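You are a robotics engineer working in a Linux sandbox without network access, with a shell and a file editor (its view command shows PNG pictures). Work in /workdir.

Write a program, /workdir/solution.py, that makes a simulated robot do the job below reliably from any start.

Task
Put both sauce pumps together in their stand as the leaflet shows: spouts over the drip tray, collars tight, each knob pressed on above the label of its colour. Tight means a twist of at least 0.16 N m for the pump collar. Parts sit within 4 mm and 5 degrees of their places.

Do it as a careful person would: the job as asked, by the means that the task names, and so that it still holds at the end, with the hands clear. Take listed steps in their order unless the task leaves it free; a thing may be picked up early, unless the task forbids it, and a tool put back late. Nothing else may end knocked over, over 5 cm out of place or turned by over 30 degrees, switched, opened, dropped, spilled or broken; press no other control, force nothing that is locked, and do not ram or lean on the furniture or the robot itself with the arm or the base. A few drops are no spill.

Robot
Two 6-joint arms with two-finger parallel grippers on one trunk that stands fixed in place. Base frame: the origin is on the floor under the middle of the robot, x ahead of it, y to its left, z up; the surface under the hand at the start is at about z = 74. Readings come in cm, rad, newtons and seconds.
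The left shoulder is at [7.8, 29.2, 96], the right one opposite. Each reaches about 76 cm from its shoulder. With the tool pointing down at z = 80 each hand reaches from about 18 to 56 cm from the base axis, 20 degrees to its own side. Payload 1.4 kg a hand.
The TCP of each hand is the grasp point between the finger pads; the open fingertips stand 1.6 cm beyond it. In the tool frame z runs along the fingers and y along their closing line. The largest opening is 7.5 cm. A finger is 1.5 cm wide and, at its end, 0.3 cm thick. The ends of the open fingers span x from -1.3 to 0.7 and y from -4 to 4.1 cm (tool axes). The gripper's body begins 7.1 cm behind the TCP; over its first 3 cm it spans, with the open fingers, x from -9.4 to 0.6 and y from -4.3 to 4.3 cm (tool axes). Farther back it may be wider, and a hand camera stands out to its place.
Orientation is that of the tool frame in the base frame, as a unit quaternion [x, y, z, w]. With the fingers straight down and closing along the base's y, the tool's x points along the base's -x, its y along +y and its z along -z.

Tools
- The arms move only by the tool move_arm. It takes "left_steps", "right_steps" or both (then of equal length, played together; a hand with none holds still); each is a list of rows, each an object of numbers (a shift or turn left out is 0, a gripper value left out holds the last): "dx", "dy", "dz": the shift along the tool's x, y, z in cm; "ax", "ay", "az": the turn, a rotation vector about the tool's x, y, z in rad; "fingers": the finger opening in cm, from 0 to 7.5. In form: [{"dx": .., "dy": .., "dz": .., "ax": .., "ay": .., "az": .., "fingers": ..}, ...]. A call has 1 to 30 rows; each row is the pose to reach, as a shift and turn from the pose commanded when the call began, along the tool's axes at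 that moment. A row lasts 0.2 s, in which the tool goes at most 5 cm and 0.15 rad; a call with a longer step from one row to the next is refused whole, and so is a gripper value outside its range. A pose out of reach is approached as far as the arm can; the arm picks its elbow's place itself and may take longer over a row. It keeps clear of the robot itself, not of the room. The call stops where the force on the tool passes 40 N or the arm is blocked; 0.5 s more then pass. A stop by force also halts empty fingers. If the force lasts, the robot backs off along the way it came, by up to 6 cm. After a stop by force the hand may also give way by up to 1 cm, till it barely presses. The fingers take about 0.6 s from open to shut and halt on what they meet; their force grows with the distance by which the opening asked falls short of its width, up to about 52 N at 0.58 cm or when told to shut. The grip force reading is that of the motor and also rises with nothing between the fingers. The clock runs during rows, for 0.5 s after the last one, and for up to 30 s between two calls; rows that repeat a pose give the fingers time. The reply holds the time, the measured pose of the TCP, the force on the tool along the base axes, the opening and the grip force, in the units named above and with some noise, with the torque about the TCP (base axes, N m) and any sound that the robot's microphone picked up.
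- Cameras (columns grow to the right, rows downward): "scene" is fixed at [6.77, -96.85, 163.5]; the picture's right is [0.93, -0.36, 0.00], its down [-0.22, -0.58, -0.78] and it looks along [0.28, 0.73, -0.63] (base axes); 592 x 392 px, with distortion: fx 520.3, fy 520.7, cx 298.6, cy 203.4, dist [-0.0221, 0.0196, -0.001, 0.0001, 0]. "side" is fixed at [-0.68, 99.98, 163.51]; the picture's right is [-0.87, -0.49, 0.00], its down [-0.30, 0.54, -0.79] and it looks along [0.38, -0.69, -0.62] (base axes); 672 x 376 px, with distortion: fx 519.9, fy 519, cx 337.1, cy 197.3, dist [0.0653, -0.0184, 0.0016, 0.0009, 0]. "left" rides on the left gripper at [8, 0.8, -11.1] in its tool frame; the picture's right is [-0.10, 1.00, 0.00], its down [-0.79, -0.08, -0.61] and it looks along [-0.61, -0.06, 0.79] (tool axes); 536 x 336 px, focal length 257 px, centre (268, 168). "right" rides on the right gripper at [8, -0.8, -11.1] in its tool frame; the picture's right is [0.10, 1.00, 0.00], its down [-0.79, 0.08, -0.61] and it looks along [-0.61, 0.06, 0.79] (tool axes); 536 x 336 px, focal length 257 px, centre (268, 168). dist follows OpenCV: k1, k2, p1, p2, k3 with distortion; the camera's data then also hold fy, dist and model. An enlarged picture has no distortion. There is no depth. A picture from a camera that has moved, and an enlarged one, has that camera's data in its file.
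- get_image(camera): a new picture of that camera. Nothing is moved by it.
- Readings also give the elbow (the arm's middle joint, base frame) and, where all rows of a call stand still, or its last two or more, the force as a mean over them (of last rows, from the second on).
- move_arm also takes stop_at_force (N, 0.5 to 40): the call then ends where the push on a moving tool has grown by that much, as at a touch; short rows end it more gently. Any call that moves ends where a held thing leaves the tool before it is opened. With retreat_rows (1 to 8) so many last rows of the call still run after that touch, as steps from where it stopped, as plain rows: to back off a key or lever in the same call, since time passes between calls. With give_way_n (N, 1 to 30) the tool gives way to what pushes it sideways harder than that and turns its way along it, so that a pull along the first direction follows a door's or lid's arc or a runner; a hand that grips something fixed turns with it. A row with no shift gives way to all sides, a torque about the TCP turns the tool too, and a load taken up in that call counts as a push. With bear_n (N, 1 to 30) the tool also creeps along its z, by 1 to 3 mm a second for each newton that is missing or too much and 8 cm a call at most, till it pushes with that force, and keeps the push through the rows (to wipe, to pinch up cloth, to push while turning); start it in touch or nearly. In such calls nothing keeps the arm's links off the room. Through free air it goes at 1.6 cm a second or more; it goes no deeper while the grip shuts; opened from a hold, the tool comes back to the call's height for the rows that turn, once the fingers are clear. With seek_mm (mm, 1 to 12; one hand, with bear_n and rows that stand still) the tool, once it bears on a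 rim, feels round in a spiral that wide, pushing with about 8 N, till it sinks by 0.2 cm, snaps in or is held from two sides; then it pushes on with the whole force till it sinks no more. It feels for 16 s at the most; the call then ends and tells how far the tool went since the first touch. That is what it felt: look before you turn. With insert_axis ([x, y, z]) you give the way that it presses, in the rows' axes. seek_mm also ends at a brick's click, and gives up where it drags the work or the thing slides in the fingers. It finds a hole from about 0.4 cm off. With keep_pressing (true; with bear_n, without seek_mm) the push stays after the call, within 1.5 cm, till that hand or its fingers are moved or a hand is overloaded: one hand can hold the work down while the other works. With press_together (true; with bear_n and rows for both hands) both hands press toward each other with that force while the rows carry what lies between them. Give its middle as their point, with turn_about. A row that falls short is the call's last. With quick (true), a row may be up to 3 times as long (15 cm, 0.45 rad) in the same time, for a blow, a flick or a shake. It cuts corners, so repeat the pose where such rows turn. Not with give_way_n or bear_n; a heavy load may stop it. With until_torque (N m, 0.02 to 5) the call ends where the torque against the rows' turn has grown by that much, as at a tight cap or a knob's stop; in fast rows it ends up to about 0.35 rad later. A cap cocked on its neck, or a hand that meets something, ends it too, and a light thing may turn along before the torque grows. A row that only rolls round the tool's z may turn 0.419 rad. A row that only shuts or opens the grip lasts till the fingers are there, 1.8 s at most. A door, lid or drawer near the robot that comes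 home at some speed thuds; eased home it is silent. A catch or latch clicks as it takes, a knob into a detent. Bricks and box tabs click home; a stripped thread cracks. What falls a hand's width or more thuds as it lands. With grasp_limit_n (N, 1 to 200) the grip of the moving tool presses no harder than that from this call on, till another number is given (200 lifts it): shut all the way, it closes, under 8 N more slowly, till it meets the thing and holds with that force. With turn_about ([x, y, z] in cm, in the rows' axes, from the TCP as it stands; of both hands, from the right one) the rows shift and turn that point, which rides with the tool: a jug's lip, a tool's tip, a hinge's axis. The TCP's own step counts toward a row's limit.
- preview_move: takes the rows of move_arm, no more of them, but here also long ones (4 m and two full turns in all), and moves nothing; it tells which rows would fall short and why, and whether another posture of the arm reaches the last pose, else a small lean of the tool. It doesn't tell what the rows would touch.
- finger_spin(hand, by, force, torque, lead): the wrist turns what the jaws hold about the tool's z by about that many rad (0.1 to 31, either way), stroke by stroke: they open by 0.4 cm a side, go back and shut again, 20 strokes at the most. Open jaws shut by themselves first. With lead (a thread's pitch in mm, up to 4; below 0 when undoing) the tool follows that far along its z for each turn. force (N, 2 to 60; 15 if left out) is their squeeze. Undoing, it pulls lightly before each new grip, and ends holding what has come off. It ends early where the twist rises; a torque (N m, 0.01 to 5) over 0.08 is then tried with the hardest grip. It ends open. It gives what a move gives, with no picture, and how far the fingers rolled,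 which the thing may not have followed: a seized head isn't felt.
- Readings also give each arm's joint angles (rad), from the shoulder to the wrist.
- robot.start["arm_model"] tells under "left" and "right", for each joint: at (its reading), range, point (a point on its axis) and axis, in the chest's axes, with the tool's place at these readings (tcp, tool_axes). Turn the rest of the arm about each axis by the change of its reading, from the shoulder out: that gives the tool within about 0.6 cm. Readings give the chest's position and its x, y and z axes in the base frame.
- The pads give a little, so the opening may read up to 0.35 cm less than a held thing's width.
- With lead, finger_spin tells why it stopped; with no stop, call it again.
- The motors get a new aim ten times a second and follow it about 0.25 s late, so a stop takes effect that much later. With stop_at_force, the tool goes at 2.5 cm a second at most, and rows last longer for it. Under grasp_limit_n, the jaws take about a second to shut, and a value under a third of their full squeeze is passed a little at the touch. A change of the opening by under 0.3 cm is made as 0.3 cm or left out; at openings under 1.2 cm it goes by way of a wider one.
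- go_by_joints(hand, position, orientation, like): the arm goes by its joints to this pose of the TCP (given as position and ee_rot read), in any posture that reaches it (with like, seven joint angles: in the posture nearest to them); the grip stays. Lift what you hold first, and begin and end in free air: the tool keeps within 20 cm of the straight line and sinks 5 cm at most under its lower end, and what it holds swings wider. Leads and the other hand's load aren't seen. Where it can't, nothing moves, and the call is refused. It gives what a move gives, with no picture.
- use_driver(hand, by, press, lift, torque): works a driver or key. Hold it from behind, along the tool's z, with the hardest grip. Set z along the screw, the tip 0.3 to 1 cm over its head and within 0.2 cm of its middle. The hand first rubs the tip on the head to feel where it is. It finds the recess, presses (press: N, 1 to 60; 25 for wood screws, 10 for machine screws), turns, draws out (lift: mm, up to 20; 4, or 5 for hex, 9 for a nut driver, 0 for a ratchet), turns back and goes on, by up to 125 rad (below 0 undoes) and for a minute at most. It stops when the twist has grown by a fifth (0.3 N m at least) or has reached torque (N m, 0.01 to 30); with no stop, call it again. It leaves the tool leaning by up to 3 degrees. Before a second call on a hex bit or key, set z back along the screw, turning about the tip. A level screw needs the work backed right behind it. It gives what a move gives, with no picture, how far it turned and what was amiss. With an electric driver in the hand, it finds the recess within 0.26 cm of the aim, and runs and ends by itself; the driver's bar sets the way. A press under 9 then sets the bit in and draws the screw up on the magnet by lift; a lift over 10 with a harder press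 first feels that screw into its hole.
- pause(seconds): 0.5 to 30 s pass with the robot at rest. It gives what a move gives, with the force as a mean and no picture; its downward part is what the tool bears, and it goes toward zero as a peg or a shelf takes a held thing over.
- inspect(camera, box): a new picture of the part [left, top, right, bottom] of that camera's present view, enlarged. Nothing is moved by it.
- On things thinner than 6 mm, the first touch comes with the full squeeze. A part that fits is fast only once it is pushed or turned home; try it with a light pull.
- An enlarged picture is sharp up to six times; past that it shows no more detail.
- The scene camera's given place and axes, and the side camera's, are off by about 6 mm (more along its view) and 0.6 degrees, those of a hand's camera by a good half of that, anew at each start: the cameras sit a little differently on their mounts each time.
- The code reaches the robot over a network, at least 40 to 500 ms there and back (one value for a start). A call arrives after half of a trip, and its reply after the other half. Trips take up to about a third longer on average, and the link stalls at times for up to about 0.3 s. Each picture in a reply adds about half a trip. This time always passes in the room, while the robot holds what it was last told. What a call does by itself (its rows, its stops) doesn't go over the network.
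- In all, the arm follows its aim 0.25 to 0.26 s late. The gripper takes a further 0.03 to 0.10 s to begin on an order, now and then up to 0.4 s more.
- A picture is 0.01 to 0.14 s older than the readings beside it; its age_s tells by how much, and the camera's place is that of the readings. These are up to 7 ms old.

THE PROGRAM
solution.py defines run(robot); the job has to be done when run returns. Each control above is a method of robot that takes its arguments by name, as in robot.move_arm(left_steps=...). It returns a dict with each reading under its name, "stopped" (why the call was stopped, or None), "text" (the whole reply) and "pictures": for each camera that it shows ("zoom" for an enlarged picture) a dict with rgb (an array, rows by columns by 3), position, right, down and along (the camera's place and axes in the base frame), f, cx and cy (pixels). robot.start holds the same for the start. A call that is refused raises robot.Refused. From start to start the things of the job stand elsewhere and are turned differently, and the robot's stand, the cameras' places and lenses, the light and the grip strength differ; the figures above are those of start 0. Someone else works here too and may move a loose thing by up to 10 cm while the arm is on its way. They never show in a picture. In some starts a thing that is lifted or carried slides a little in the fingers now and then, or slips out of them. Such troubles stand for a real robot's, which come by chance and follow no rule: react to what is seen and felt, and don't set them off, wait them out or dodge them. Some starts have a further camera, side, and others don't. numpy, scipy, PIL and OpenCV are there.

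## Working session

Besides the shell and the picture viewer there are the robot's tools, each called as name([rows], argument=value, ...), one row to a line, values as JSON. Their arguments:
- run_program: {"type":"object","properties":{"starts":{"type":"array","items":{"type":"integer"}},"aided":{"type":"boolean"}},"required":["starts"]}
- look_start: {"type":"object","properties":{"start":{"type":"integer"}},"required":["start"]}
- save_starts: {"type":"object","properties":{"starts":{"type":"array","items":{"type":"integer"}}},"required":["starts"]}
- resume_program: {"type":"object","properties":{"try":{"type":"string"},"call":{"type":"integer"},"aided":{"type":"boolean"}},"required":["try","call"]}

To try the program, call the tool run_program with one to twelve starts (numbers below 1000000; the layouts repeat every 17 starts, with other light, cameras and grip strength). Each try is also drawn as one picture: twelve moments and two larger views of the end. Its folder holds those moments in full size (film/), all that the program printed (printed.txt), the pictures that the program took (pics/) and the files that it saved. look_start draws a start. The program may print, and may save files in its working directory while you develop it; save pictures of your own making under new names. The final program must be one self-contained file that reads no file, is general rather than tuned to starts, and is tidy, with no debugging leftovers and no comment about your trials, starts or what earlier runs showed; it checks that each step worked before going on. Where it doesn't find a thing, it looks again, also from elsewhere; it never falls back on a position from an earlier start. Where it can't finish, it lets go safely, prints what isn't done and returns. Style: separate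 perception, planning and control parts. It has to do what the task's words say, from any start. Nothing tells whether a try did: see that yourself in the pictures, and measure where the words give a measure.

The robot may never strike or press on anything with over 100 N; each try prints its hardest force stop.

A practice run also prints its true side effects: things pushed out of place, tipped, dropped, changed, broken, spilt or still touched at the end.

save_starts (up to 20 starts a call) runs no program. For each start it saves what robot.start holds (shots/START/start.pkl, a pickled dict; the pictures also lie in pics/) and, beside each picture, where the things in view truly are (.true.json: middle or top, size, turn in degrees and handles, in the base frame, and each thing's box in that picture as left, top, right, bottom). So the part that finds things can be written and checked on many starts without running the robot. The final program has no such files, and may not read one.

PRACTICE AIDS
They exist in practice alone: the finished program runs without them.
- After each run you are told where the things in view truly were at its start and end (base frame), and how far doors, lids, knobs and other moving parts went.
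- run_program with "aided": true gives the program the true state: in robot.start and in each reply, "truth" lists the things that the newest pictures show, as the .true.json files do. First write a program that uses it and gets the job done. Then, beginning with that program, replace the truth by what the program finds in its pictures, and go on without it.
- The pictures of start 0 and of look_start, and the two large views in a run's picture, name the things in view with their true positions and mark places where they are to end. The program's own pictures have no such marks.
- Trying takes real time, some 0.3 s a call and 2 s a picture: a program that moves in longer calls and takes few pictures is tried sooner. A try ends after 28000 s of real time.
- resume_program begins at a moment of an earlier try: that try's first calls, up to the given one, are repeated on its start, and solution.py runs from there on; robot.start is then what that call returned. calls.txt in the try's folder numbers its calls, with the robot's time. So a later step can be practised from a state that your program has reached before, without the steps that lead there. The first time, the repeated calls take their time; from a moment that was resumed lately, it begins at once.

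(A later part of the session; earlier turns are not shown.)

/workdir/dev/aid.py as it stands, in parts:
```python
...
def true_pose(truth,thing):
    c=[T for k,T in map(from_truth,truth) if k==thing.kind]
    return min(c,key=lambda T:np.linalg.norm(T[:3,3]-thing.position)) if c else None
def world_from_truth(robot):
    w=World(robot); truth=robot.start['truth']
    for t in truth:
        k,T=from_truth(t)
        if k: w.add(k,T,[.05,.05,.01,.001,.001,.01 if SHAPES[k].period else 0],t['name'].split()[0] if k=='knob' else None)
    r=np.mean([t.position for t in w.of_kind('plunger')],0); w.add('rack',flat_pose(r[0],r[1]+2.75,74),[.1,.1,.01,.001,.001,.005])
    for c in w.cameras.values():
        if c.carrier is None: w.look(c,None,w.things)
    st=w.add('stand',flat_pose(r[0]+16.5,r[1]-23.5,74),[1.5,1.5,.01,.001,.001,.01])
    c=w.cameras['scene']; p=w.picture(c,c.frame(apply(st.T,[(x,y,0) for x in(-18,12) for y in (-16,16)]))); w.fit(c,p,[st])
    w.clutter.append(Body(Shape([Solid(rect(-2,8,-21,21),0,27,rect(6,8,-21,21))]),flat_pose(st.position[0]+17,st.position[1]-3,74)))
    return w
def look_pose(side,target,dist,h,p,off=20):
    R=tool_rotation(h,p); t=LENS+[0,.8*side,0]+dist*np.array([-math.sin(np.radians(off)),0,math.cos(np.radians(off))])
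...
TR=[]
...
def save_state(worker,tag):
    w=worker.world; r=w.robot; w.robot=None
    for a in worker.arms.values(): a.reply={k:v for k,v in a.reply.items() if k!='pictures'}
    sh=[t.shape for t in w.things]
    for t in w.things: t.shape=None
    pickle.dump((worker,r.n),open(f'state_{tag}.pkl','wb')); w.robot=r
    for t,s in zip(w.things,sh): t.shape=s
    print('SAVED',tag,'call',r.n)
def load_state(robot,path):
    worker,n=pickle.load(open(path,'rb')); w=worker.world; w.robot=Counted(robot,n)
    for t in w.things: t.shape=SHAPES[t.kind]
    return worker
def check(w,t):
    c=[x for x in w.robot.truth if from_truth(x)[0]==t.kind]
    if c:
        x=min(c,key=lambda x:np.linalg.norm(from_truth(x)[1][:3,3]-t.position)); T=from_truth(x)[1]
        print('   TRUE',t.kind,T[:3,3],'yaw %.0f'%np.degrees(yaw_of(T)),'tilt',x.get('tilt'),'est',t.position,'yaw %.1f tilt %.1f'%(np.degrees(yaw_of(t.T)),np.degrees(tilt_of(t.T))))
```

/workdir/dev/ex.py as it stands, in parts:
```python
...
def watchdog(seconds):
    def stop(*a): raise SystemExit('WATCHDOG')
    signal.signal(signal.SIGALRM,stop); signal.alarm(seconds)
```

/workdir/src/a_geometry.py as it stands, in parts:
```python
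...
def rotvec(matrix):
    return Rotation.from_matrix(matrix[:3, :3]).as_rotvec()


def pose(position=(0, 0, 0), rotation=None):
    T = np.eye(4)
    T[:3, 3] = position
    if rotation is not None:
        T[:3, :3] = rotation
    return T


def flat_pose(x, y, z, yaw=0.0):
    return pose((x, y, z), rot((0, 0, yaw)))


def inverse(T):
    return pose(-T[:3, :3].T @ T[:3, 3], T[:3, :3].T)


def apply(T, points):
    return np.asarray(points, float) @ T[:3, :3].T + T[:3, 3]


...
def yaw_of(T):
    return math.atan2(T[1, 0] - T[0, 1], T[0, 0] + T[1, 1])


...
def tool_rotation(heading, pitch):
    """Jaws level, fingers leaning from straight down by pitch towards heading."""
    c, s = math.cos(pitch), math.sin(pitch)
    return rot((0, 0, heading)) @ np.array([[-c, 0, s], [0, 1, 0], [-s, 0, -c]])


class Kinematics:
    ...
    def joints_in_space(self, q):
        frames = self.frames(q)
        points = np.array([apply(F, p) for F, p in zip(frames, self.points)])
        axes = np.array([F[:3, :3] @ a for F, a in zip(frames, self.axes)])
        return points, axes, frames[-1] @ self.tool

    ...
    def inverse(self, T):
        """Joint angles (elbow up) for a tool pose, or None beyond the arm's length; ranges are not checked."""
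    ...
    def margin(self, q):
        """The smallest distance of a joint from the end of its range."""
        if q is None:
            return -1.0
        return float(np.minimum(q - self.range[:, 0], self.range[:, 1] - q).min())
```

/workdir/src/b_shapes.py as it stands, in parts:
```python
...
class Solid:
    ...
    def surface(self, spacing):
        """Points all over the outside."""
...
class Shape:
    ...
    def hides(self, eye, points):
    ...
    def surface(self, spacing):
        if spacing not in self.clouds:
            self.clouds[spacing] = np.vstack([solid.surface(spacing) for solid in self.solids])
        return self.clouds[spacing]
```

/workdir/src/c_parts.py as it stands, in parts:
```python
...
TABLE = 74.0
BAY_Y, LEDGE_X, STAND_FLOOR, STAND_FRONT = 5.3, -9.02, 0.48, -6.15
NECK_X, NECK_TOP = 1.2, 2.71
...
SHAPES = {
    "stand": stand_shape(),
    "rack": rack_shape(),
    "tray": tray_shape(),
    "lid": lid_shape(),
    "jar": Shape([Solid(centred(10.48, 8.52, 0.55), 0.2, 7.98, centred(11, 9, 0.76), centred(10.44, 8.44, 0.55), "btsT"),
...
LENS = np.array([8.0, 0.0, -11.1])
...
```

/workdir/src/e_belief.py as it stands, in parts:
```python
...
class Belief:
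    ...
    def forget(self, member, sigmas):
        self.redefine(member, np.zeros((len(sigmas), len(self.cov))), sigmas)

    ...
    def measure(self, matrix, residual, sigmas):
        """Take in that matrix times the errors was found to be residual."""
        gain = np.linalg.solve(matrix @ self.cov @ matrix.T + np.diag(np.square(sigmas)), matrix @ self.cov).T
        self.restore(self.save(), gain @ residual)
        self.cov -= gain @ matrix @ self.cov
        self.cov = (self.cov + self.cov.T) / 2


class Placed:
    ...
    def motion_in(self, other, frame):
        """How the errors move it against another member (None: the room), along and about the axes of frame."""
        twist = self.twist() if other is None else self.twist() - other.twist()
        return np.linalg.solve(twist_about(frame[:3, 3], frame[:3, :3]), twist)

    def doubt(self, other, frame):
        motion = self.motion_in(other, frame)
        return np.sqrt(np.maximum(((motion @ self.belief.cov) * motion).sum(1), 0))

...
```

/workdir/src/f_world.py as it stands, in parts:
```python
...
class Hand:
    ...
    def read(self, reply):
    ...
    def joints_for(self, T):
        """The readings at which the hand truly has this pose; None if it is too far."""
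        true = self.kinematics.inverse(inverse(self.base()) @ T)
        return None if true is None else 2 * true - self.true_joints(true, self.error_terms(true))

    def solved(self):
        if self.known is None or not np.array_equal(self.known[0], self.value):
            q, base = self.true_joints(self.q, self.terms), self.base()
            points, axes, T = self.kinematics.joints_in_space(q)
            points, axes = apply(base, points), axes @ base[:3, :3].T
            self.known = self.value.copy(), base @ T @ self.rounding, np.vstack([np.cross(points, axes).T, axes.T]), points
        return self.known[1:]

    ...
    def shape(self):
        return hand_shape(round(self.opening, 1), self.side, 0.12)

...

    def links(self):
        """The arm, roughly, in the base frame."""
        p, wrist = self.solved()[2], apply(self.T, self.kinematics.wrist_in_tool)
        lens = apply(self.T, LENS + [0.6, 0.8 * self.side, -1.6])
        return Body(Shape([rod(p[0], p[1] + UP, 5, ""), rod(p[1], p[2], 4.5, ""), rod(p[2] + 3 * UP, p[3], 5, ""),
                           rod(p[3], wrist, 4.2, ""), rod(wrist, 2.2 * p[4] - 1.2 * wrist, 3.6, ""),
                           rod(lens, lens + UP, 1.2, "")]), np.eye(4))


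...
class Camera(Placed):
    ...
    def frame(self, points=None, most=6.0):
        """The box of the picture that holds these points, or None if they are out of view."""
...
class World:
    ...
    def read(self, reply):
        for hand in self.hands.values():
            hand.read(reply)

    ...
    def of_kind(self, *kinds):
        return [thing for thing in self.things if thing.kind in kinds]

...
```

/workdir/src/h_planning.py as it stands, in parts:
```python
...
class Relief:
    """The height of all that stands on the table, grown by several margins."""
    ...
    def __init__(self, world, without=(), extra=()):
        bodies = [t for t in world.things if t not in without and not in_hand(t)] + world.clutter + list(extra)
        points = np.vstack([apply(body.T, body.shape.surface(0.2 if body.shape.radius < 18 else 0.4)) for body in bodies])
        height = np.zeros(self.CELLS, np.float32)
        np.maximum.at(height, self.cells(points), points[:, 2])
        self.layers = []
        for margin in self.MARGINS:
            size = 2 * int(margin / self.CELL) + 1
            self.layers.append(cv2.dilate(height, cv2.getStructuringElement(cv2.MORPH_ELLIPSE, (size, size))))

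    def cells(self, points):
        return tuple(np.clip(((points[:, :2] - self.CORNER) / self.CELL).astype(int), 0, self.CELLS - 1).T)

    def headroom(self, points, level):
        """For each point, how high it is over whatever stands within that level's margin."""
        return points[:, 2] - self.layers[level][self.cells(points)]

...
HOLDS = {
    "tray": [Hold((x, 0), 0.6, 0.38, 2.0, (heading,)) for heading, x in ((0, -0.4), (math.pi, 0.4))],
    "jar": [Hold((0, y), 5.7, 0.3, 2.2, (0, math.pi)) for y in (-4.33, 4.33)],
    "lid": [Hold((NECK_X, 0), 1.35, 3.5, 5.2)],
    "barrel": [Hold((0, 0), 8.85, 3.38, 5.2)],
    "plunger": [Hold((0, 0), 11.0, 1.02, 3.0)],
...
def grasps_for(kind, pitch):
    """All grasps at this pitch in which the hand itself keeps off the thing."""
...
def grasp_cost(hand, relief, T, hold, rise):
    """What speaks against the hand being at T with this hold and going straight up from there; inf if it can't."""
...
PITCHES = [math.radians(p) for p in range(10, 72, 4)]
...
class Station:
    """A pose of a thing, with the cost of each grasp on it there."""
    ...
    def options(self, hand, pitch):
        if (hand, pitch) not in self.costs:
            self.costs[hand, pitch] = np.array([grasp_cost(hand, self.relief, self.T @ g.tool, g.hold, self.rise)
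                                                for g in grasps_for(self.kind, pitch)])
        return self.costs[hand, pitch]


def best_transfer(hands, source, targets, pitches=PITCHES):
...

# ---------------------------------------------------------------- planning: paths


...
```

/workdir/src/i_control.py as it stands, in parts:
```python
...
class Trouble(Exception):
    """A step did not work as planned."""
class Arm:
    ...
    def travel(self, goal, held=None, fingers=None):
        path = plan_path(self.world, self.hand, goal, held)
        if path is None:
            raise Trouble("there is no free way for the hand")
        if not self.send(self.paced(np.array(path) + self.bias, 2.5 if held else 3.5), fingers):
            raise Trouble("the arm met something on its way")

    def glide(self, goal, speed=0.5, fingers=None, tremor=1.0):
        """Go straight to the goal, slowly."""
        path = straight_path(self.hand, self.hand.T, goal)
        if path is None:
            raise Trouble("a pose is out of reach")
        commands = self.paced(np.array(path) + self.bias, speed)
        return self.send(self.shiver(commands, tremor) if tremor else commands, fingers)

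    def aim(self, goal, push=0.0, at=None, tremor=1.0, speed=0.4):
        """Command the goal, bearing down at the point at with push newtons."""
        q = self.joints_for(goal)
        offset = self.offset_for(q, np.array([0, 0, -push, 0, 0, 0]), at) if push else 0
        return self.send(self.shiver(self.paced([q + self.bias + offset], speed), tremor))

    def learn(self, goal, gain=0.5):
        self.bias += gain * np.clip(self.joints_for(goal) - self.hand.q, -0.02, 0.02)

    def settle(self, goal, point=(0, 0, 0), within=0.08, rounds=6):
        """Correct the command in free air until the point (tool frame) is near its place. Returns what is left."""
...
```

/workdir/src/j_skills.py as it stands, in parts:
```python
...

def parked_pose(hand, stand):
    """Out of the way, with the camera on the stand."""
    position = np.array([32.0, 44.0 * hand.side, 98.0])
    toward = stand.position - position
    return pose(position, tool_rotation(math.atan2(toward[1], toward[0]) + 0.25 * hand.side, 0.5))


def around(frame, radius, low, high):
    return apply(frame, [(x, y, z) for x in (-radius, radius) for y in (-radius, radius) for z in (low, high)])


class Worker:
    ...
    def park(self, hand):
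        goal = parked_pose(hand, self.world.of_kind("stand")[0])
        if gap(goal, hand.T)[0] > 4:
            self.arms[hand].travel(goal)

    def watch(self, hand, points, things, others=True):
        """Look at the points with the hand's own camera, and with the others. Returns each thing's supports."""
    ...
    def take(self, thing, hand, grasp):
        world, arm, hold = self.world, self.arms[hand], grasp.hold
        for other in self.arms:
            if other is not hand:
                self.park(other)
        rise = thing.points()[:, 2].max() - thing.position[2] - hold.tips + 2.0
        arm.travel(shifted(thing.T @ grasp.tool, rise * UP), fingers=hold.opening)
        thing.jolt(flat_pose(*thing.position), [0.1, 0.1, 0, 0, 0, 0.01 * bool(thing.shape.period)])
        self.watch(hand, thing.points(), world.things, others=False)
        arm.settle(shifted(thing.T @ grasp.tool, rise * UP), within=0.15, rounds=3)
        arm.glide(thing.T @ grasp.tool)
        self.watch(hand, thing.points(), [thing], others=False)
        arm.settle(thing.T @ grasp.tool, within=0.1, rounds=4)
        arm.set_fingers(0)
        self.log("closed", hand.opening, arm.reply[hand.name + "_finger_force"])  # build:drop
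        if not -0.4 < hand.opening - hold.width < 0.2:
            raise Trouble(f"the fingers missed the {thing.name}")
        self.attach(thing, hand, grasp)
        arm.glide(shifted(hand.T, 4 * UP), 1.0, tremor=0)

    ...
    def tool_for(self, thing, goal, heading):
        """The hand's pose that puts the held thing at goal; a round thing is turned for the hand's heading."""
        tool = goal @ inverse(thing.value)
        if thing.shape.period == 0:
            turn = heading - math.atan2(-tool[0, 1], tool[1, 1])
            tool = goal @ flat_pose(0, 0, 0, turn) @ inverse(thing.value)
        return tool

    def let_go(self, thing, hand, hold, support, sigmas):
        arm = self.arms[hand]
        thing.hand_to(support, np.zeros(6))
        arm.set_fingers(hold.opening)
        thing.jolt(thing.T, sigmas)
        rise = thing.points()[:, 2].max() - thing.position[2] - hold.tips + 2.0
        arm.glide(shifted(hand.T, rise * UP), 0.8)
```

run_program(starts=[0], aided=true)

```text
start 0: the program ran to its end; ended at 290 s after 153 calls; force stops 0; side effects: none; picture: runs/017_start0/film.png
truly, at the start (base frame, cm): sauce jar middle [51.1, 17.2, 78.0], turned -96.0 degrees; pump lid middle [58.8, 34.0, 76.8], turned -5.0 degrees; pump barrel middle [38.3, 44.0, 79.0], turned -165.0 degrees; pump plunger middle [40.5, 31.2, 81.1], turned -90.0 degrees; sauce jar middle [50.1, -18.0, 78.0], turned -85.0 degrees; pump lid middle [69.8, -31.9, 76.8], turned 120.0 degrees; pump barrel middle [33.7, 26.4, 79.0], turned -94.0 degrees; pump plunger middle [40.5, 20.2, 81.1], turned -90.0 degrees; drip tray middle [35.2, 4.0, 74.9], turned -96.0 degrees; pump collar middle [39.3, -21.9, 75.4], turned 99.0 degrees; red pump knob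 middle [40.6, -28.7, 75.5], turned -77.0 degrees; pump collar middle [34.8, -14.4, 75.4], turned 107.0 degrees; yellow pump knob middle [32.8, -31.2, 75.5], turned -146.0 degrees
truly, at the end (base frame, cm): sauce jar middle [56.4, 6.9, 78.4], turned -90.0 degrees; pump lid middle [58.8, 34.0, 76.8], turned -5.0 degrees; pump barrel middle [38.3, 44.0, 79.0], turned -165.0 degrees; pump plunger middle [40.5, 31.2, 81.1], turned -90.0 degrees; sauce jar middle [56.7, -3.6, 78.4], turned -90.0 degrees; pump lid middle [69.8, -31.9, 76.8], turned 120.0 degrees; pump barrel middle [33.7, 26.4, 79.0], turned -94.0 degrees; pump plunger middle [40.5, 20.2, 81.1], turned -90.0 degrees; drip tray middle [47.6, 1.5, 75.3], turned -90.0 degrees; pump collar middle [39.3, -21.9, 75.4], turned 99.0 degrees; red pump knob middle [40.6, -28.7, 75.5], turned -77.0 degrees; pump collar middle [34.8, -14.4, 75.4], turned 107.0 degrees; yellow pump knob middle [32.8, -31.2, 75.5], turned -146.0 degrees; sauce pump leaflet middle [78.7, -0.2, 87.3], turned -84.0 degrees; herb dip pot middle [49.5, 47.5, 75.1], turned -80.0 degrees; pizza box lid flap middle [46.5, 58.9, 74.1], turned to 0.0 degrees (shut 90.0, open 0.0)
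truly, parts that move: pizza box lid flap turns from 90 (shut) to 0 (open) degrees: 0 at the start, 0 to 0 on the way, 0 at the end; pizza box right lid wing turns from 90 (shut) to 0 (open) degrees: 0 at the start, 0 to 0 on the way, 0 at the end
 1.5 [-0.3, -0.6, 1.7]
   down [ 0.04  0.13 -0.17] [ 0.04 -0.06] 3.0 [2.0, -0.9, 2.3]
  v40 left x1.5 s0.92 u2.4  jar88 stan95
  v41 scene x6.0 s0.71 u0.2  jar3 stan99
  v42 right x6.0 s0.88 u1.6  jar54 stan95
  v43 side x6.0 s0.82 u1.3  jar73 stan86
   end [-0.06  0.01 -0.07]
   TRUE jar [56.4  6.8 74.4] yaw 0 tilt 0 est [56.44  6.8  74.42] yaw -0.2 tilt 0.1
  v44 left x2.1 s0.87 u2.8  jar83 stan98
  v45 scene x6.0 s0.72 u0.1  jar2 stan99
  v46 right x6.0 s0.94 u0.7  jar84 stan97
  v47 side x6.0 s0.85 u1.5  jar92 stan81
   released [-0.09  0.08 -0.06] [ 0.24 -0.07 -0.21]
   TRUE jar [56.4  6.9 74.4] yaw 0 tilt 0 est [56.42  6.86 74.42] yaw -0.2 tilt 0.2
PLAN jar 2.3998995180540517 ('right', 42, 6, 0) 0.1
  v48 right x2.1 s0.85 u2.5  jar88 stan80
  v49 right x1.6 s0.70 u1.1  jar70
   closed 0.25 52.3
   settle [1.5, 0.2]
  v50 right x1.6 s0.63 u2.4  jar63
   TRUE jar [ 49.2 -18.1  76.3] yaw 5 tilt 2 est [ 49.12 -18.29  76.7 ] yaw 5.1 tilt 1.9
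  v51 right x1.6 s0.73 u1.8  jar71 stan83
  v52 right x1.6 s0.72 u1.8  jar70 stan78
  v53 scene x5.2 s0.81 u2.0  jar74 stan85
  v54 left x5.1 s0.80 u1.9  jar53 stan91
  v55 side x5.3 s0.32 u0.4  jar7 stan99
   doubt [0.15 0.15 0.15] [0.09 0.08 0.13]
   settle [4.8, 2.3, 0.4] [-0.03 -0.01  5.54]
   TRUE jar [56.5 -3.8 79.7] yaw 0 tilt 1 est [56.48 -3.82 80.03] yaw -0.2 tilt 0.1
   down [-0.08 -0.07  5.01] [-0.22  0.15] 0 [-0.4, -0.9, 0.5]
   down [-0.2   0.06  4.31] [-0.12  0.17] 0 [-1.1, -0.9, -0.9]
   down [-0.14  0.06  3.78] [-0.09  0.12] 0 [0.3, -0.2, 0.7]
   down [-0.18  0.08  2.13] [-0.18  0.29] 0 [-1.4, -1.4, -0.8]
   down [-0.13  0.05  0.73] [-0.14  0.12] 0 [-1.9, -1.0, 0.6]
   down [ 0.02  0.14 -0.01] [ 0.1  -0.26] 0 [-5.1, -3.1, 0.9]
   down [ 0.13  0.03 -0.02] [ 0.11 -0.26] 0 [-8.8, -4.6, 1.0]
   down [ 0.09  0.18 -0.11] [ 0.17 -0.17] 1.5 [-0.3, -0.2, 1.8]
   down [ 0.12  0.09 -0.15] [ 0.12 -0.22] 3.0 [1.9, 1.5, 4.8]
  v56 right x1.6 s0.79 u2.2  jar64 stan93
  v57 scene x6.0 s0.72 u2.9  jar29 stan88
  v58 left x6.0 s0.86 u2.5  jar68 stan94
  v59 side x6.0 s0.99 u0.2  stan99
   end [ 0.2   0.13 -0.11]
   TRUE jar [56.7 -3.6 74.4] yaw 0 tilt 0 est [56.7  -3.68 74.37] yaw 0.1 tilt 0.2
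  v60 right x2.0 s0.82 u2.2  jar83 stan79
  v61 scene x6.0 s0.74 u0.9  jar45 stan89
  v62 left x6.0 s0.70 u1.7  jar22 stan90
  v63 side x6.0 s0.99 u0.2  stan99
   released [0.42 0.2  0.16] [-0.16 -0.5  -0.47]
   TRUE jar [56.7 -3.6 74.4] yaw 0 tilt 0 est [56.93 -3.6  74.65] yaw -0.5 tilt 0.5
SAVED jars call 153
112.34809899330139
```

View /workdir/runs/017_start0/film.png

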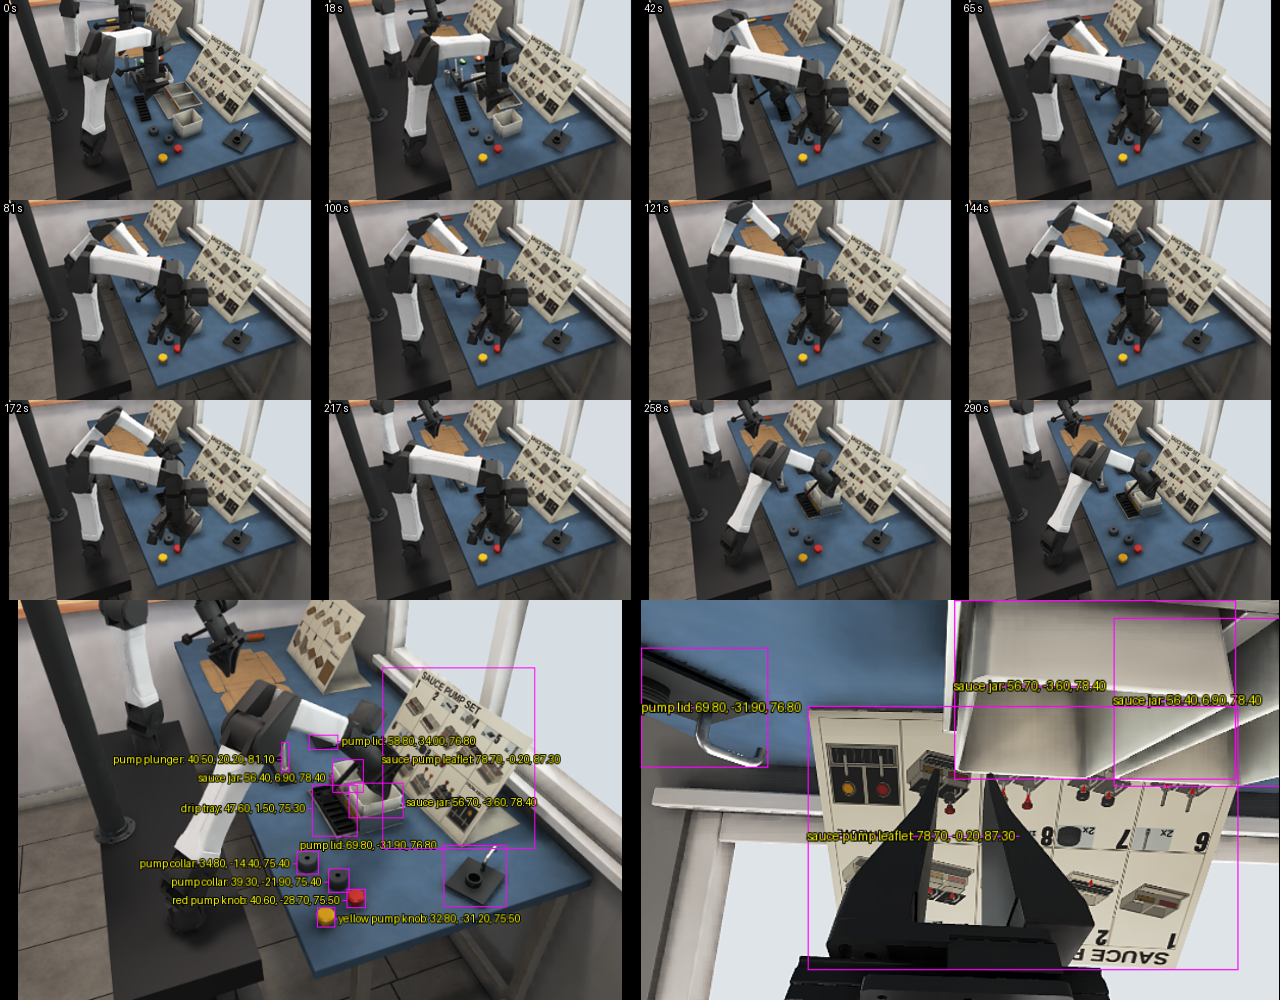

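```bash
cd /workdir; head -75 runs/017_start0/printed.txt
```

```text
SAVED cal call 23
PLAN tray 2.799696365237421 ('left', 34, -6, 0) 0.4
  v16 left x1.4 s0.80 u2.4  jar68 jar74 tray81 rack83 stan90
  v17 left x1.3 s0.89 u1.4  tray89
   closed 0.29 51.6
   settle [0.6]
  v18 left x1.3 s0.87 u0.6  tray87
   TRUE tray [34.7  4.6 76.8] yaw -6 tilt 1 est [34.76  4.58 77.19] yaw -5.6 tilt 1.2
  v19 left x1.3 s0.83 u1.9  tray78 stan88
  v20 left x1.3 s0.88 u1.1  tray84 stan93
  v21 scene x6.0 s0.73 u0.5  tray0 stan98
  v22 right x5.2 s0.99 u0.1  stan99
  v23 side x6.0 s0.76 u4.0  tray62 stan91
   doubt [0.14 0.12 0.1 ] [0.06 0.15 0.09]
   settle [2.1, 1.5, 0.9, 1.5, 2.1, 0.4] [0.03 0.02 1.12]
   TRUE tray [47.5  1.6 75.6] yaw 0 tilt 1 est [47.51  1.5  75.61] yaw 0.1 tilt 0.2
   down [ 0.11 -0.04  0.9 ] [-0.11 -0.3 ] 0 [3.2, -3.7, 0.4]
   down [ 0.01 -0.06  0.67] [-0.11 -0.05] 0 [-0.4, 0.4, -0.5]
   down [ 0.15 -0.03  0.48] [-0.09 -0.18] 0 [-0.9, 0.7, -0.7]
   down [ 0.18 -0.07  0.26] [-0.09 -0.18] 0 [-0.2, -0.2, -0.2]
   down [-0.02  0.02 -0.04] [0.03 0.04] 0 [-3.3, 3.7, 1.1]
   down [ 0.14  0.03 -0.07] [-0.12 -0.38] 0 [0.7, 0.2, 1.2]
   down [ 0.19 -0.01 -0.13] [-0.08 -0.25] 1.5 [1.3, -1.8, 1.8]
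   down [ 0.1  -0.05 -0.19] [-0.14 -0.25] 3.0 [-1.4, 2.2, 2.4]
  v24 left x1.3 s0.86 u2.3  tray80 stan92
  v25 scene x6.0 s0.78 u0.8  tray32 stan99
  v26 right x5.8 s0.99 u0.2  stan99
  v27 side x6.0 s0.78 u1.4  tray61 stan93
   end [ 0.11 -0.   -0.08]
   TRUE tray [47.7  1.5 74.4] yaw 0 tilt 0 est [47.59  1.48 74.41] yaw 0.2 tilt 0.3
  v28 left x1.4 s0.87 u2.8  tray79 stan94
  v29 scene x6.0 s0.75 u1.2  tray60 stan99
  v30 right x6.0 s0.99 u0.4  stan99
  v31 side x6.0 s0.85 u1.7  tray77 stan94
   released [ 0.11  0.01 -0.07] [-0.01 -0.02 -0.14]
   TRUE tray [47.6  1.5 74.4] yaw 0 tilt 0 est [47.59  1.5  74.42] yaw -0.1 tilt 0.0
SAVED tray call 62
PLAN jar 2.7123269233681753 ('left', 34, -6, 0) 0.4
  v32 left x2.2 s0.87 u0.9  jar83 plun84 stan99
  v33 left x1.5 s0.85 u1.0  jar85
   closed 0.25 52.1
   settle [1.1, 0.4]
  v34 left x1.5 s0.86 u2.3  jar86
   TRUE jar [50.5 17.3 76.1] yaw -6 tilt 2 est [50.3  17.42 76.54] yaw -5.6 tilt 2.5
  v35 left x1.5 s0.88 u2.7  jar88 stan88
  v36 left x1.5 s0.90 u0.7  jar88 stan96
  v37 scene x5.4 s0.82 u0.4  jar76 stan98
  v38 right x4.3 s0.97 u0.6  stan97
  v39 side x5.0 s0.80 u1.0  jar78 stan81
   doubt [0.16 0.15 0.13] [0.08 0.08 0.12]
   settle [4.0, 5.0, 3.6, 0.8, 1.2, 1.7, 1.5] [-0.06  0.11  5.42]
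   TRUE jar [56.3  6.8 79.7] yaw 0 tilt 0 est [56.45  6.9  79.9 ] yaw -0.0 tilt 0.3
   down [ 0.03 -0.01  5.18] [-0.13 -0.02] 0 [1.1, -0.9, -0.2]
   down [-0.06  0.04  4.83] [-0.01  0.01] 0 [-1.5, 0.9, -0.1]
   down [-0.06  0.03  4.61] [-0.02 -0.09] 0 [-5.0, 1.5, -0.6]
   down [ 0.05 -0.01  4.53] [-0.18 -0.21] 0 [2.1, -2.0, 0.6]
   down [-0.2   0.45  3.8 ] [0.43 0.44] 1.5 [-0.1, -0.7, 1.3]
   down [-0.05 -0.06  2.63] [-0.02 -0.09] 0 [-0.8, 0.8, 0.6]
   down [0.08 0.04 1.54] [-0.18 -0.37] 0 [-3.3, 0.7, -0.9]
   down [0.16 0.02 0.54] [-0.18 -0.46] 0 [-1.5, 0.8, -0.8]
   down [0.02 0.05 0.04] [ 0.02 -0.11] 0 [-3.6, 1.2, -1.0]
   down [ 0.17 -0.04  0.12] [-0.14 -0.3 ] 0 [1.7, -1.1, 0.3]
   down [-0.03 -0.01 -0.13] [0.11 0.1 ] 1.5 [-2.1, 0.3, 1.0]
   down [ 0.13 -0.15 -0.03] [-0.14 -0.3 ] 0 [-3.5, 1.9, 0.5]
   down [ 0.08  0.02 -0.08] [ 0.08 -0.15] 1.5 [4.6, -1.4, 0.2]
   down [-0.04  0.13 -0.18] [0.18 0.01] 3.0 [-0.2, -0.5, 2.1]
   down [ 0.03  0.   -0.06] [-0.   -0.16] 0 [-1.3, 0.1, 0.4]
   down [ 0.04  0.06 -0.1 ] [ 0.02 -0.15] 1.5 [-0.3, -0.6, 1.7]
   down [ 0.04  0.13 -0.17] [ 0.04 -0.06] 3.0 [2.0, -0.9, 2.3]
  v40 left x1.5 s0.92 u2.4  jar88 stan95
  v41 scene x6.0 s0.71 u0.2  jar3 stan99
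  v42 right x6.0 s0.88 u1.6  jar54 stan95
  v43 side x6.0 s0.82 u1.3  jar73 stan86
   end [-0.06  0.01 -0.07]
   TRUE jar [56.4  6.8 74.4] yaw 0 tilt 0 est [56.44  6.8  74.42] yaw -0.2 tilt 0.1
```

```bash
cd /workdir; python3 - <<'E'
p='src/c_parts.py'; s=open(p).read()
s=s.replace("5.3, -9.02, 0.48, -6.15","5.3, -9.02, 0.42, -6.15")
open(p,'w').write(s)
p='src/h_planning.py'; s=open(p).read()
s=s.replace("""        self.layers = []
""","""        self.layers, self.costs = [], {}
""")
s=s.replace("""            self.costs[hand, pitch] = np.array([grasp_cost(hand, self.relief, self.T @ g.tool, g.hold, self.rise)
                                                for g in grasps_for(self.kind, pitch)])
        return self.costs[hand, pitch]
""","""            self.costs[hand, pitch] = np.array([self.cost(hand, grasp) for grasp in grasps_for(self.kind, pitch)])
        return self.costs[hand, pitch]

    def cost(self, hand, grasp):
        T, known = self.T @ grasp.tool, self.relief.costs
        key = hand, grasp.hold, self.rise, np.rint(T * 97).astype(int).tobytes()
        if key not in known:
            known[key] = grasp_cost(hand, self.relief, T, grasp.hold, self.rise)
        return known[key]
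""")
s=s.replace("""# ---------------------------------------------------------------- planning: paths
""","""def table_spots(world, thing, relief, most=8):
    \"\"\"Roomy places on the table where the thing can be set down for a new grip, at several turns.\"\"\"
    grid = np.array([(x, y, TABLE) for x in np.arange(33, 66, 1.5) for y in np.arange(-42, 43, 1.5)])
    room = world.table_room(relief)[relief.cells(grid)]
    at, period = HOLDS[thing.kind][0].at if thing.kind == "lid" else (0, 0), thing.shape.period
    yaws = np.arange(0, period - 0.01, math.radians(20 if period > 4 else 15)) if period else [0.0]
    cloud, spots = thing.shape.surface(1.0), []
    merit = np.minimum(room, thing.shape.radius + 6) - 0.08 * np.abs(grid[:, 0] - 47)
    for _ in range(most):
        k = merit.argmax()
        if room[k] < 3.5:
            break
        poses = [flat_pose(*grid[k], yaw) @ pose((-at[0], -at[1], 0)) for yaw in yaws]
        spots += [Station(thing.kind, T, relief, 6) for T in poses
                  if world.table_room(relief)[relief.cells(apply(T, cloud))].min() > 1.2]
        merit[np.linalg.norm(grid - grid[k], axis=1) < 9] = -99
    return spots


def best_route(world, thing, targets):
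    \"\"\"The cheapest chain of transfers that brings the thing to one of the targets; empty if there is none.\"\"\"
    hands, relief = list(world.hands.values()), targets[0].relief
    source = Station(thing.kind, thing.T, relief, 6)
    route = [best_transfer(hands, source, targets)]
    cost = route[0].cost
    if cost > 5.5:
        spots = table_spots(world, thing, relief)
        firsts = [best_transfer(hands, source, [spot]) for spot in spots]
        for spot, first in sorted(zip(spots, firsts), key=lambda pair: pair[1].cost):
            if first.cost + 2.5 < cost:
                last = best_transfer(hands, spot, targets)
                if first.cost + last.cost + 0.5 < cost:
                    route, cost = [first, last], first.cost + last.cost + 0.5
    return route if math.isfinite(cost) else []


# ---------------------------------------------------------------- planning: paths
""")
s=s.replace("""    def cells(self, points):
""","""        self.room = None

    def cells(self, points):
""").replace("(size, size))))\n\n        self.room","(size, size))))\n        self.room")
s=s.replace("world.table_room(relief)","relief.table_room()")
s=s.replace("""    def headroom(self""","""    def table_room(self):
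        \"\"\"For each cell, how far the bare table reaches round it.\"\"\"
        if self.room is None:
            bare = (self.layers[1] < TABLE) & self.table
            self.room = self.CELL * cv2.distanceTransform(bare.astype(np.uint8), cv2.DIST_L2, 5)
        return self.room

    def headroom(self""")
s=s.replace("        self.room = None\n","        self.room, self.table = None, world.table\n")
open(p,'w').write(s)

p='src/f_world.py'; s=open(p).read()
s=s.replace('''    def links(self):
        """The arm, roughly, in the base frame."""
        p, wrist = self.solved()[2], apply(self.T, self.kinematics.wrist_in_tool)
        lens = apply(self.T, LENS + [0.6, 0.8 * self.side, -1.6])
''','''    def links(self, q=None):
        """The arm, roughly, in the base frame: as it is, or as it would be at the readings q."""
        T, _, p = self.solved() if q is None else self.kinematics.joints_in_space(q)[::-1]
        wrist, lens = apply(T, self.kinematics.wrist_in_tool), apply(T, LENS + [0.6, 0.8 * self.side, -1.6])
''')
open(p,'w').write(s)

p='src/j_skills.py'; s=open(p).read()
a=s.index("def parked_pose"); b=s.index("def around")
s=s[:a]+'''def parked_poses(world, hand):
    """Poses out of the way with the camera on the stand; those that hide least from the fixed cameras first."""
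    stand, ranked = world.of_kind("stand")[0], []
    points = around(stand.T, 8, 5, 18)
    for bearing, reach, height in ((0.15, 20, 96), (0.6, 22, 96), (0.55, 30, 98), (1.1, 24, 96)):
        position = hand.kinematics.base + reach * np.array([math.cos(bearing), hand.side * math.sin(bearing), 0])
        position[2] = height
        toward = stand.position - position
        T = pose(position, tool_rotation(math.atan2(toward[1], toward[0]) + 0.45 * bearing * hand.side, 0.6))
        q = hand.joints_for(T)
        if hand.kinematics.margin(q) > 0.06:
            hidden = sum(hand.links(q).shape.hides(camera.position, points).mean()
                         for camera in world.cameras.values() if camera.carrier is None)
            ranked.append((hidden + 0.1 * abs(bearing - 0.6), T))
    return [T for _, T in sorted(ranked, key=lambda pair: pair[0])]


'''+s[b:]
s=s.replace('''        goal = parked_pose(hand, self.world.of_kind("stand")[0])
''','''        goal = parked_poses(self.world, hand)[0]
''')
open(p,'w').write(s)
p='dev/aid.py'; s=open(p).read()
s=s.replace("""    return w
def look_pose""","""    rough_table(w)
    return w
def rough_table(w):
    w.table=np.zeros(Relief.CELLS,bool); w.table[int(24/.25):int(80/.25),int(38/.25):int(118/.25)]=True
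def look_pose""")
s=s.replace("""    for t in w.things: t.shape=SHAPES[t.kind]
    return worker""","""    for t in w.things: t.shape=SHAPES[t.kind]
    if not hasattr(w,'table'): rough_table(w)
    return worker""")
open(p,'w').write(s)
E
cat > dev/fit1.py <<'E'
from aid import *
def show(thing,tr): return (round(tr.cost,1),tr.hand.name,round(np.degrees(tr.pick.pitch)),round(np.degrees(yaw_of(thing.T)+tr.pick.heading)),round(np.degrees(yaw_of(tr.goal)+tr.place.heading)),tr.goal[:2,3].round(),round(np.degrees(yaw_of(tr.goal))))
def fit(W,thing,support,seats,entry,near,step=.5,release=True,maxpush=4.5):
    w=W.world
    for k in range(3):
        t0=time.time(); R=Relief(w,[thing])
        route=best_route(w,thing,[Station(thing.kind,support.T@s,R,entry+3) for s in seats])
        print('PLAN',thing.kind,[show(thing,t) for t in route],round(time.time()-t0,1))
        if not route: return False
        if len(route)==1: return move(W,thing,route[0],support,entry,near,step,release,maxpush)
        move(W,thing,route[0],None,0,[],step,True,3)
def move(W,thing,tr,support,entry,near,step,release,maxpush):
    w=W.world; S=lambda:support.T if support else np.eye(4)
    hand=tr.hand; arm=W.arms[hand]; seat=inverse(S())@tr.goal; heading=yaw_of(tr.goal)+tr.place.heading
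    W.take(thing,hand,tr.pick); print('   settle',TR)
    W.watch(hand,thing.points(),[thing],others=False); check(w,thing)
    goal=lambda h:W.tool_for(thing,S()@seat@pose((0,0,h)),heading)
    rel=lambda:(inverse(S()@seat)@thing.T)
    arm.travel(goal(entry+2.5),thing)
    box=lambda:np.vstack([thing.points(),around(S()@seat,thing.shape.radius*.6 if thing.shape.period else 3,entry-3,entry)])
    W.watch(hand,box(),[thing]+near,others=False)
    arm.glide(goal(entry+.8)); arm.learn(goal(entry+.8))
    if support:
        W.watch(hand,box(),[thing]+near); print('   doubt',10*thing.doubt(support,thing.T)[:3],np.degrees(thing.doubt(support,thing.T)[3:]))
        arm.settle(goal(entry+.5),thing.value[:3,3],.07); print('   settle',TR,rel()[:3,3]); check(w,thing)
    push=0
    for k in range(40):
        h=rel()[2,3]; st=step if h>entry-.8 else 1.5
        arm.aim(goal(max(h-st,-.3)),push,thing.position); r=rel()
        print('   down',r[:3,3],np.degrees(rotvec(r))[:2],push,arm.reply[hand.name+'_wrist_force'])
        if h-r[2,3]<.1: push+=1.5
        elif h-r[2,3]>.25: push=0
        if push>=maxpush: break
    W.watch(hand,box(),[thing]+near,others=bool(support)); print('   end',rel()[:3,3]); check(w,thing)
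    W.cur=dict(thing=thing,hand=hand,seat=seat,heading=heading,support=support,hold=tr.pick.hold,grasp=tr.pick)
    if not release: return True
    arm.aim(goal(rel()[2,3]))
    W.let_go(thing,hand,tr.pick.hold,support,[.08,.08,.1,.01,.01,.01]); W.watch(hand,thing.points(),[thing]+near); r=rel(); print('   released',r[:3,3],np.degrees(rotvec(r))); check(w,thing)
    return True
E
cat > /tmp/dbg.py <<'E'
import sys; sys.path.insert(0,'/workdir/dev')
from fit1 import *
class R: start={}; Refused=Exception
W=load_state(R,'/workdir/runs/017_start0/state_jars.pkl'); w=W.world
st=w.of_kind('stand')[0]
for h in w.hands.values():
    for g in parked_poses(w,h): print(g[:3,3],h.joints_for(g))
for j in w.of_kind('jar'): print(j.position,yaw_of(j.T))
for l in w.of_kind('lid'):
  for j in w.of_kind('jar'):
    t0=time.time(); R=Relief(w,[l]); route=best_route(w,l,[Station('lid',j.T@pose((0,0,7.25)),R,3.7)])
    print(l.position,j.position,[show(l,t) for t in route],time.time()-t0)
print([round(np.degrees(g.heading)) for g in grasps_for('lid',PITCHES[8])])
E
timeout 300 python3 /tmp/dbg.py
```

```text
[24.16 42.41 96.  ] [-0.9  -0.28  2.15  1.19  0.97 -1.52]
[16.89 51.38 96.  ] [-1.37 -0.09  1.99  1.31  0.99 -1.81]
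[25.78 32.98 96.  ] [-0.44 -0.52  2.3   1.04  1.01 -1.1 ]
[31.58 45.67 98.  ] [-0.77  0.05  1.78  1.26  0.96 -1.58]
[ 24.16 -42.43  96.  ] [-0.86 -0.25  2.13  1.21  0.96 -1.5 ]
[ 16.89 -51.4   96.  ] [-1.33 -0.07  1.98  1.34  0.97 -1.78]
[ 25.78 -33.    96.  ] [-0.43 -0.46  2.28  1.06  1.   -1.12]
[ 31.58 -45.69  98.  ] [-0.74  0.09  1.75  1.3   0.95 -1.56]
[56.42  6.87 74.42] -0.00367760438005846
[56.93 -3.6  74.65] -0.00801628657888896
[58.99 35.88 74.  ] [56.42  6.87 74.42] [(np.float64(2.5), 'left', 42, 415, 330, array([56.,  7.]), 0)] 3.8979134559631348
[58.99 35.88 74.  ] [56.93 -3.6  74.65] [(np.float64(3.0), 'left', 50, 425, 340, array([57., -4.]), 0)] 0.3664212226867676
[ 68.23 -32.89  74.  ] [56.42  6.87 74.42] [(np.float64(2.4), 'right', 46, -10, 40, array([36., -3.]), -100), (np.float64(2.6), 'left', 42, 190, 340, array([56.,  7.]), 0)] 3.621929407119751
[ 68.23 -32.89  74.  ] [56.93 -3.6  74.65] [(np.float64(2.7), 'right', 46, -10, 40, array([ 51., -32.]), -100), (np.float64(2.6), 'right', 42, -120, 30, array([57., -4.]), 0)] 3.648662805557251
[0, 10, 20, 30, 70, 80, 90, 100, 110, 120, 130, 140, 150, 160, 170, 180, 190, 200, 210, 220, 230, 240, 250, 260, 270, 280, 290, 330, 340, 350]
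```

```bash
cd /workdir; cat > solution.py <<'E'
import sys; sys.path.insert(0,'/workdir/dev')
from fit1 import *
def run(robot):
    watchdog(1500); t0=time.time()
    W=load_state(robot,'/workdir/runs/017_start0/state_jars.pkl'); w=W.world
    st=w.of_kind('stand')[0]; jars=w.of_kind('jar'); lids=w.of_kind('lid')
    for j in jars:
        m=j.motion_in(st,j.T); w.belief.measure(m[2:5],-np.array([j.value[2,3]-STAND_FLOOR,*rotvec(j.value)[:2]]),[.005,.001,.001])
    for l,j in zip(lids,jars):
        fit(W,l,j,[pose((0,0,7.25))],.73,[st,j],step=.4)
    save_state(W,'lids')
    for b,l in zip(w.of_kind('barrel'),lids):
        fit(W,b,l,[pose((NECK_X,0,NECK_TOP-8.7))],8.7,[st,l]+jars,step=.4)
    save_state(W,'barrels'); print(time.time()-t0)
E
```

```text
(no output)
```

resume_program(try="017_start0", call=153, aided=true)

```text
start 0: the program crashed; ended at 328 s after 12 calls; force stops 0; side effects: none; picture: runs/018_start0/film.png
truly, at the start (base frame, cm): sauce jar middle [51.1, 17.2, 78.0], turned -96.0 degrees; pump lid middle [58.8, 34.0, 76.8], turned -5.0 degrees; pump barrel middle [38.3, 44.0, 79.0], turned -165.0 degrees; pump plunger middle [40.5, 31.2, 81.1], turned -90.0 degrees; sauce jar middle [50.1, -18.0, 78.0], turned -85.0 degrees; pump lid middle [69.8, -31.9, 76.8], turned 120.0 degrees; pump barrel middle [33.7, 26.4, 79.0], turned -94.0 degrees; pump plunger middle [40.5, 20.2, 81.1], turned -90.0 degrees; drip tray middle [35.2, 4.0, 74.9], turned -96.0 degrees; pump collar middle [39.3, -21.9, 75.4], turned 99.0 degrees; red pump knob middle [40.6, -28.7, 75.5], turned -77.0 degrees; pump collar middle [34.8, -14.4, 75.4], turned 107.0 degrees; yellow pump knob middle [32.8, -31.2, 75.5], turned -146.0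 degrees
truly, at the end (base frame, cm): sauce jar middle [56.4, 6.9, 78.4], turned -90.0 degrees; pump lid middle [65.7, 32.7, 76.8], turned -4.0 degrees; pump barrel middle [38.3, 44.0, 79.0], turned -165.0 degrees; pump plunger middle [40.5, 31.2, 81.1], turned -90.0 degrees; sauce jar middle [56.7, -3.6, 78.4], turned -90.0 degrees; pump lid middle [69.8, -31.9, 76.8], turned 120.0 degrees; pump barrel middle [33.7, 26.4, 79.0], turned -94.0 degrees; pump plunger middle [40.5, 20.2, 81.1], turned -90.0 degrees; drip tray middle [47.6, 1.5, 75.3], turned -90.0 degrees; pump collar middle [39.3, -21.9, 75.4], turned 99.0 degrees; red pump knob middle [40.6, -28.7, 75.5], turned -77.0 degrees; pump collar middle [34.8, -14.4, 75.4], turned 107.0 degrees; yellow pump knob middle [32.8, -31.2, 75.5], turned -146.0 degrees; chilli dip pot middle [60.5, 47.5, 75.1], turned -105.0 degrees; herb dip pot middle [49.5, 47.5, 75.1], turned -80.0 degrees; pizza box lid flap middle [46.5, 58.9, 74.1], turned to 0.0 degrees (shut 90.0, open 0.0)
truly, parts that move: pizza box lid flap turns from 90 (shut) to 0 (open) degrees: 0 at the start, 0 to 0 on the way, 0 at the end; pizza box right lid wing turns from 90 (shut) to 0 (open) degrees: 0 at the start, 0 to 0 on the way, 0 at the end
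PLAN lid [(np.float64(2.5), 'left', 42, 415, 330, array([56.,  7.]), 0)] 3.8
  v1 left x1.5 s0.06 u0.3 REJ lid6
  v2 left x1.3 s0.17 u0.6 REJ lid17
   closed 0.0 39.9
Traceback (most recent call last):
  File "solution.py", line 10, in run
    fit(W,l,j,[pose((0,0,7.25))],.73,[st,j],step=.4)
    ~~~^^^^^^^^^^^^^^^^^^^^^^^^^^^^^^^^^^^^^^^^^^^^^
  File "/workdir/dev/fit1.py", line 10, in fit
    if len(route)==1: return move(W,thing,route[0],support,entry,near,step,release,maxpush)
                             ~~~~^^^^^^^^^^^^^^^^^^^^^^^^^^^^^^^^^^^^^^^^^^^^^^^^^^^^^^^^^^
  File "/workdir/dev/fit1.py", line 15, in move
    W.take(thing,hand,tr.pick); print('   settle',TR)
    ~~~~~~^^^^^^^^^^^^^^^^^^^^
  File "/workdir/src/j_skills.py", line 65, in take
    raise Trouble(f"the fingers missed the {thing.name}")
i_control.Trouble: the fingers missed the lid
```

```bash
cd /workdir
python3 - <<'E'
p='src/j_skills.py'; s=open(p).read()
s=s.replace("""        self.watch(hand, thing.points(), world.things, others=False)
        arm.settle(""","""        if max(self.watch(hand, thing.points(), world.things, others=False)[thing], default=0) < 0.4:
            raise Trouble(f"the {thing.name} is not where it was")
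        arm.settle(""")
open(p,'w').write(s)
p='dev/fit1.py'; s=open(p).read()
s=s.replace("""        if len(route)==1: return move(W,thing,route[0],support,entry,near,step,release,maxpush)
        move(W,thing,route[0],None,0,[],step,True,3)
""","""        try:
            if len(route)==1: return move(W,thing,route[0],support,entry,near,step,release,maxpush)
            move(W,thing,route[0],None,0,[],step,True,3)
        except Trouble as e:
            print('TROUBLE',e)
            if 'not where' not in str(e): raise
            w.robot.get_image(camera='scene')
            thing.value=true_pose(w.robot.truth,thing); w.belief.forget(thing,[.1,.1,.01,.001,.001,.01*bool(thing.shape.period)])
""").replace("for k in range(3):","for k in range(4):").replace("round(tr.cost,1)","round(float(tr.cost),1)")
open(p,'w').write(s)
E
```

```text
(no output)
```

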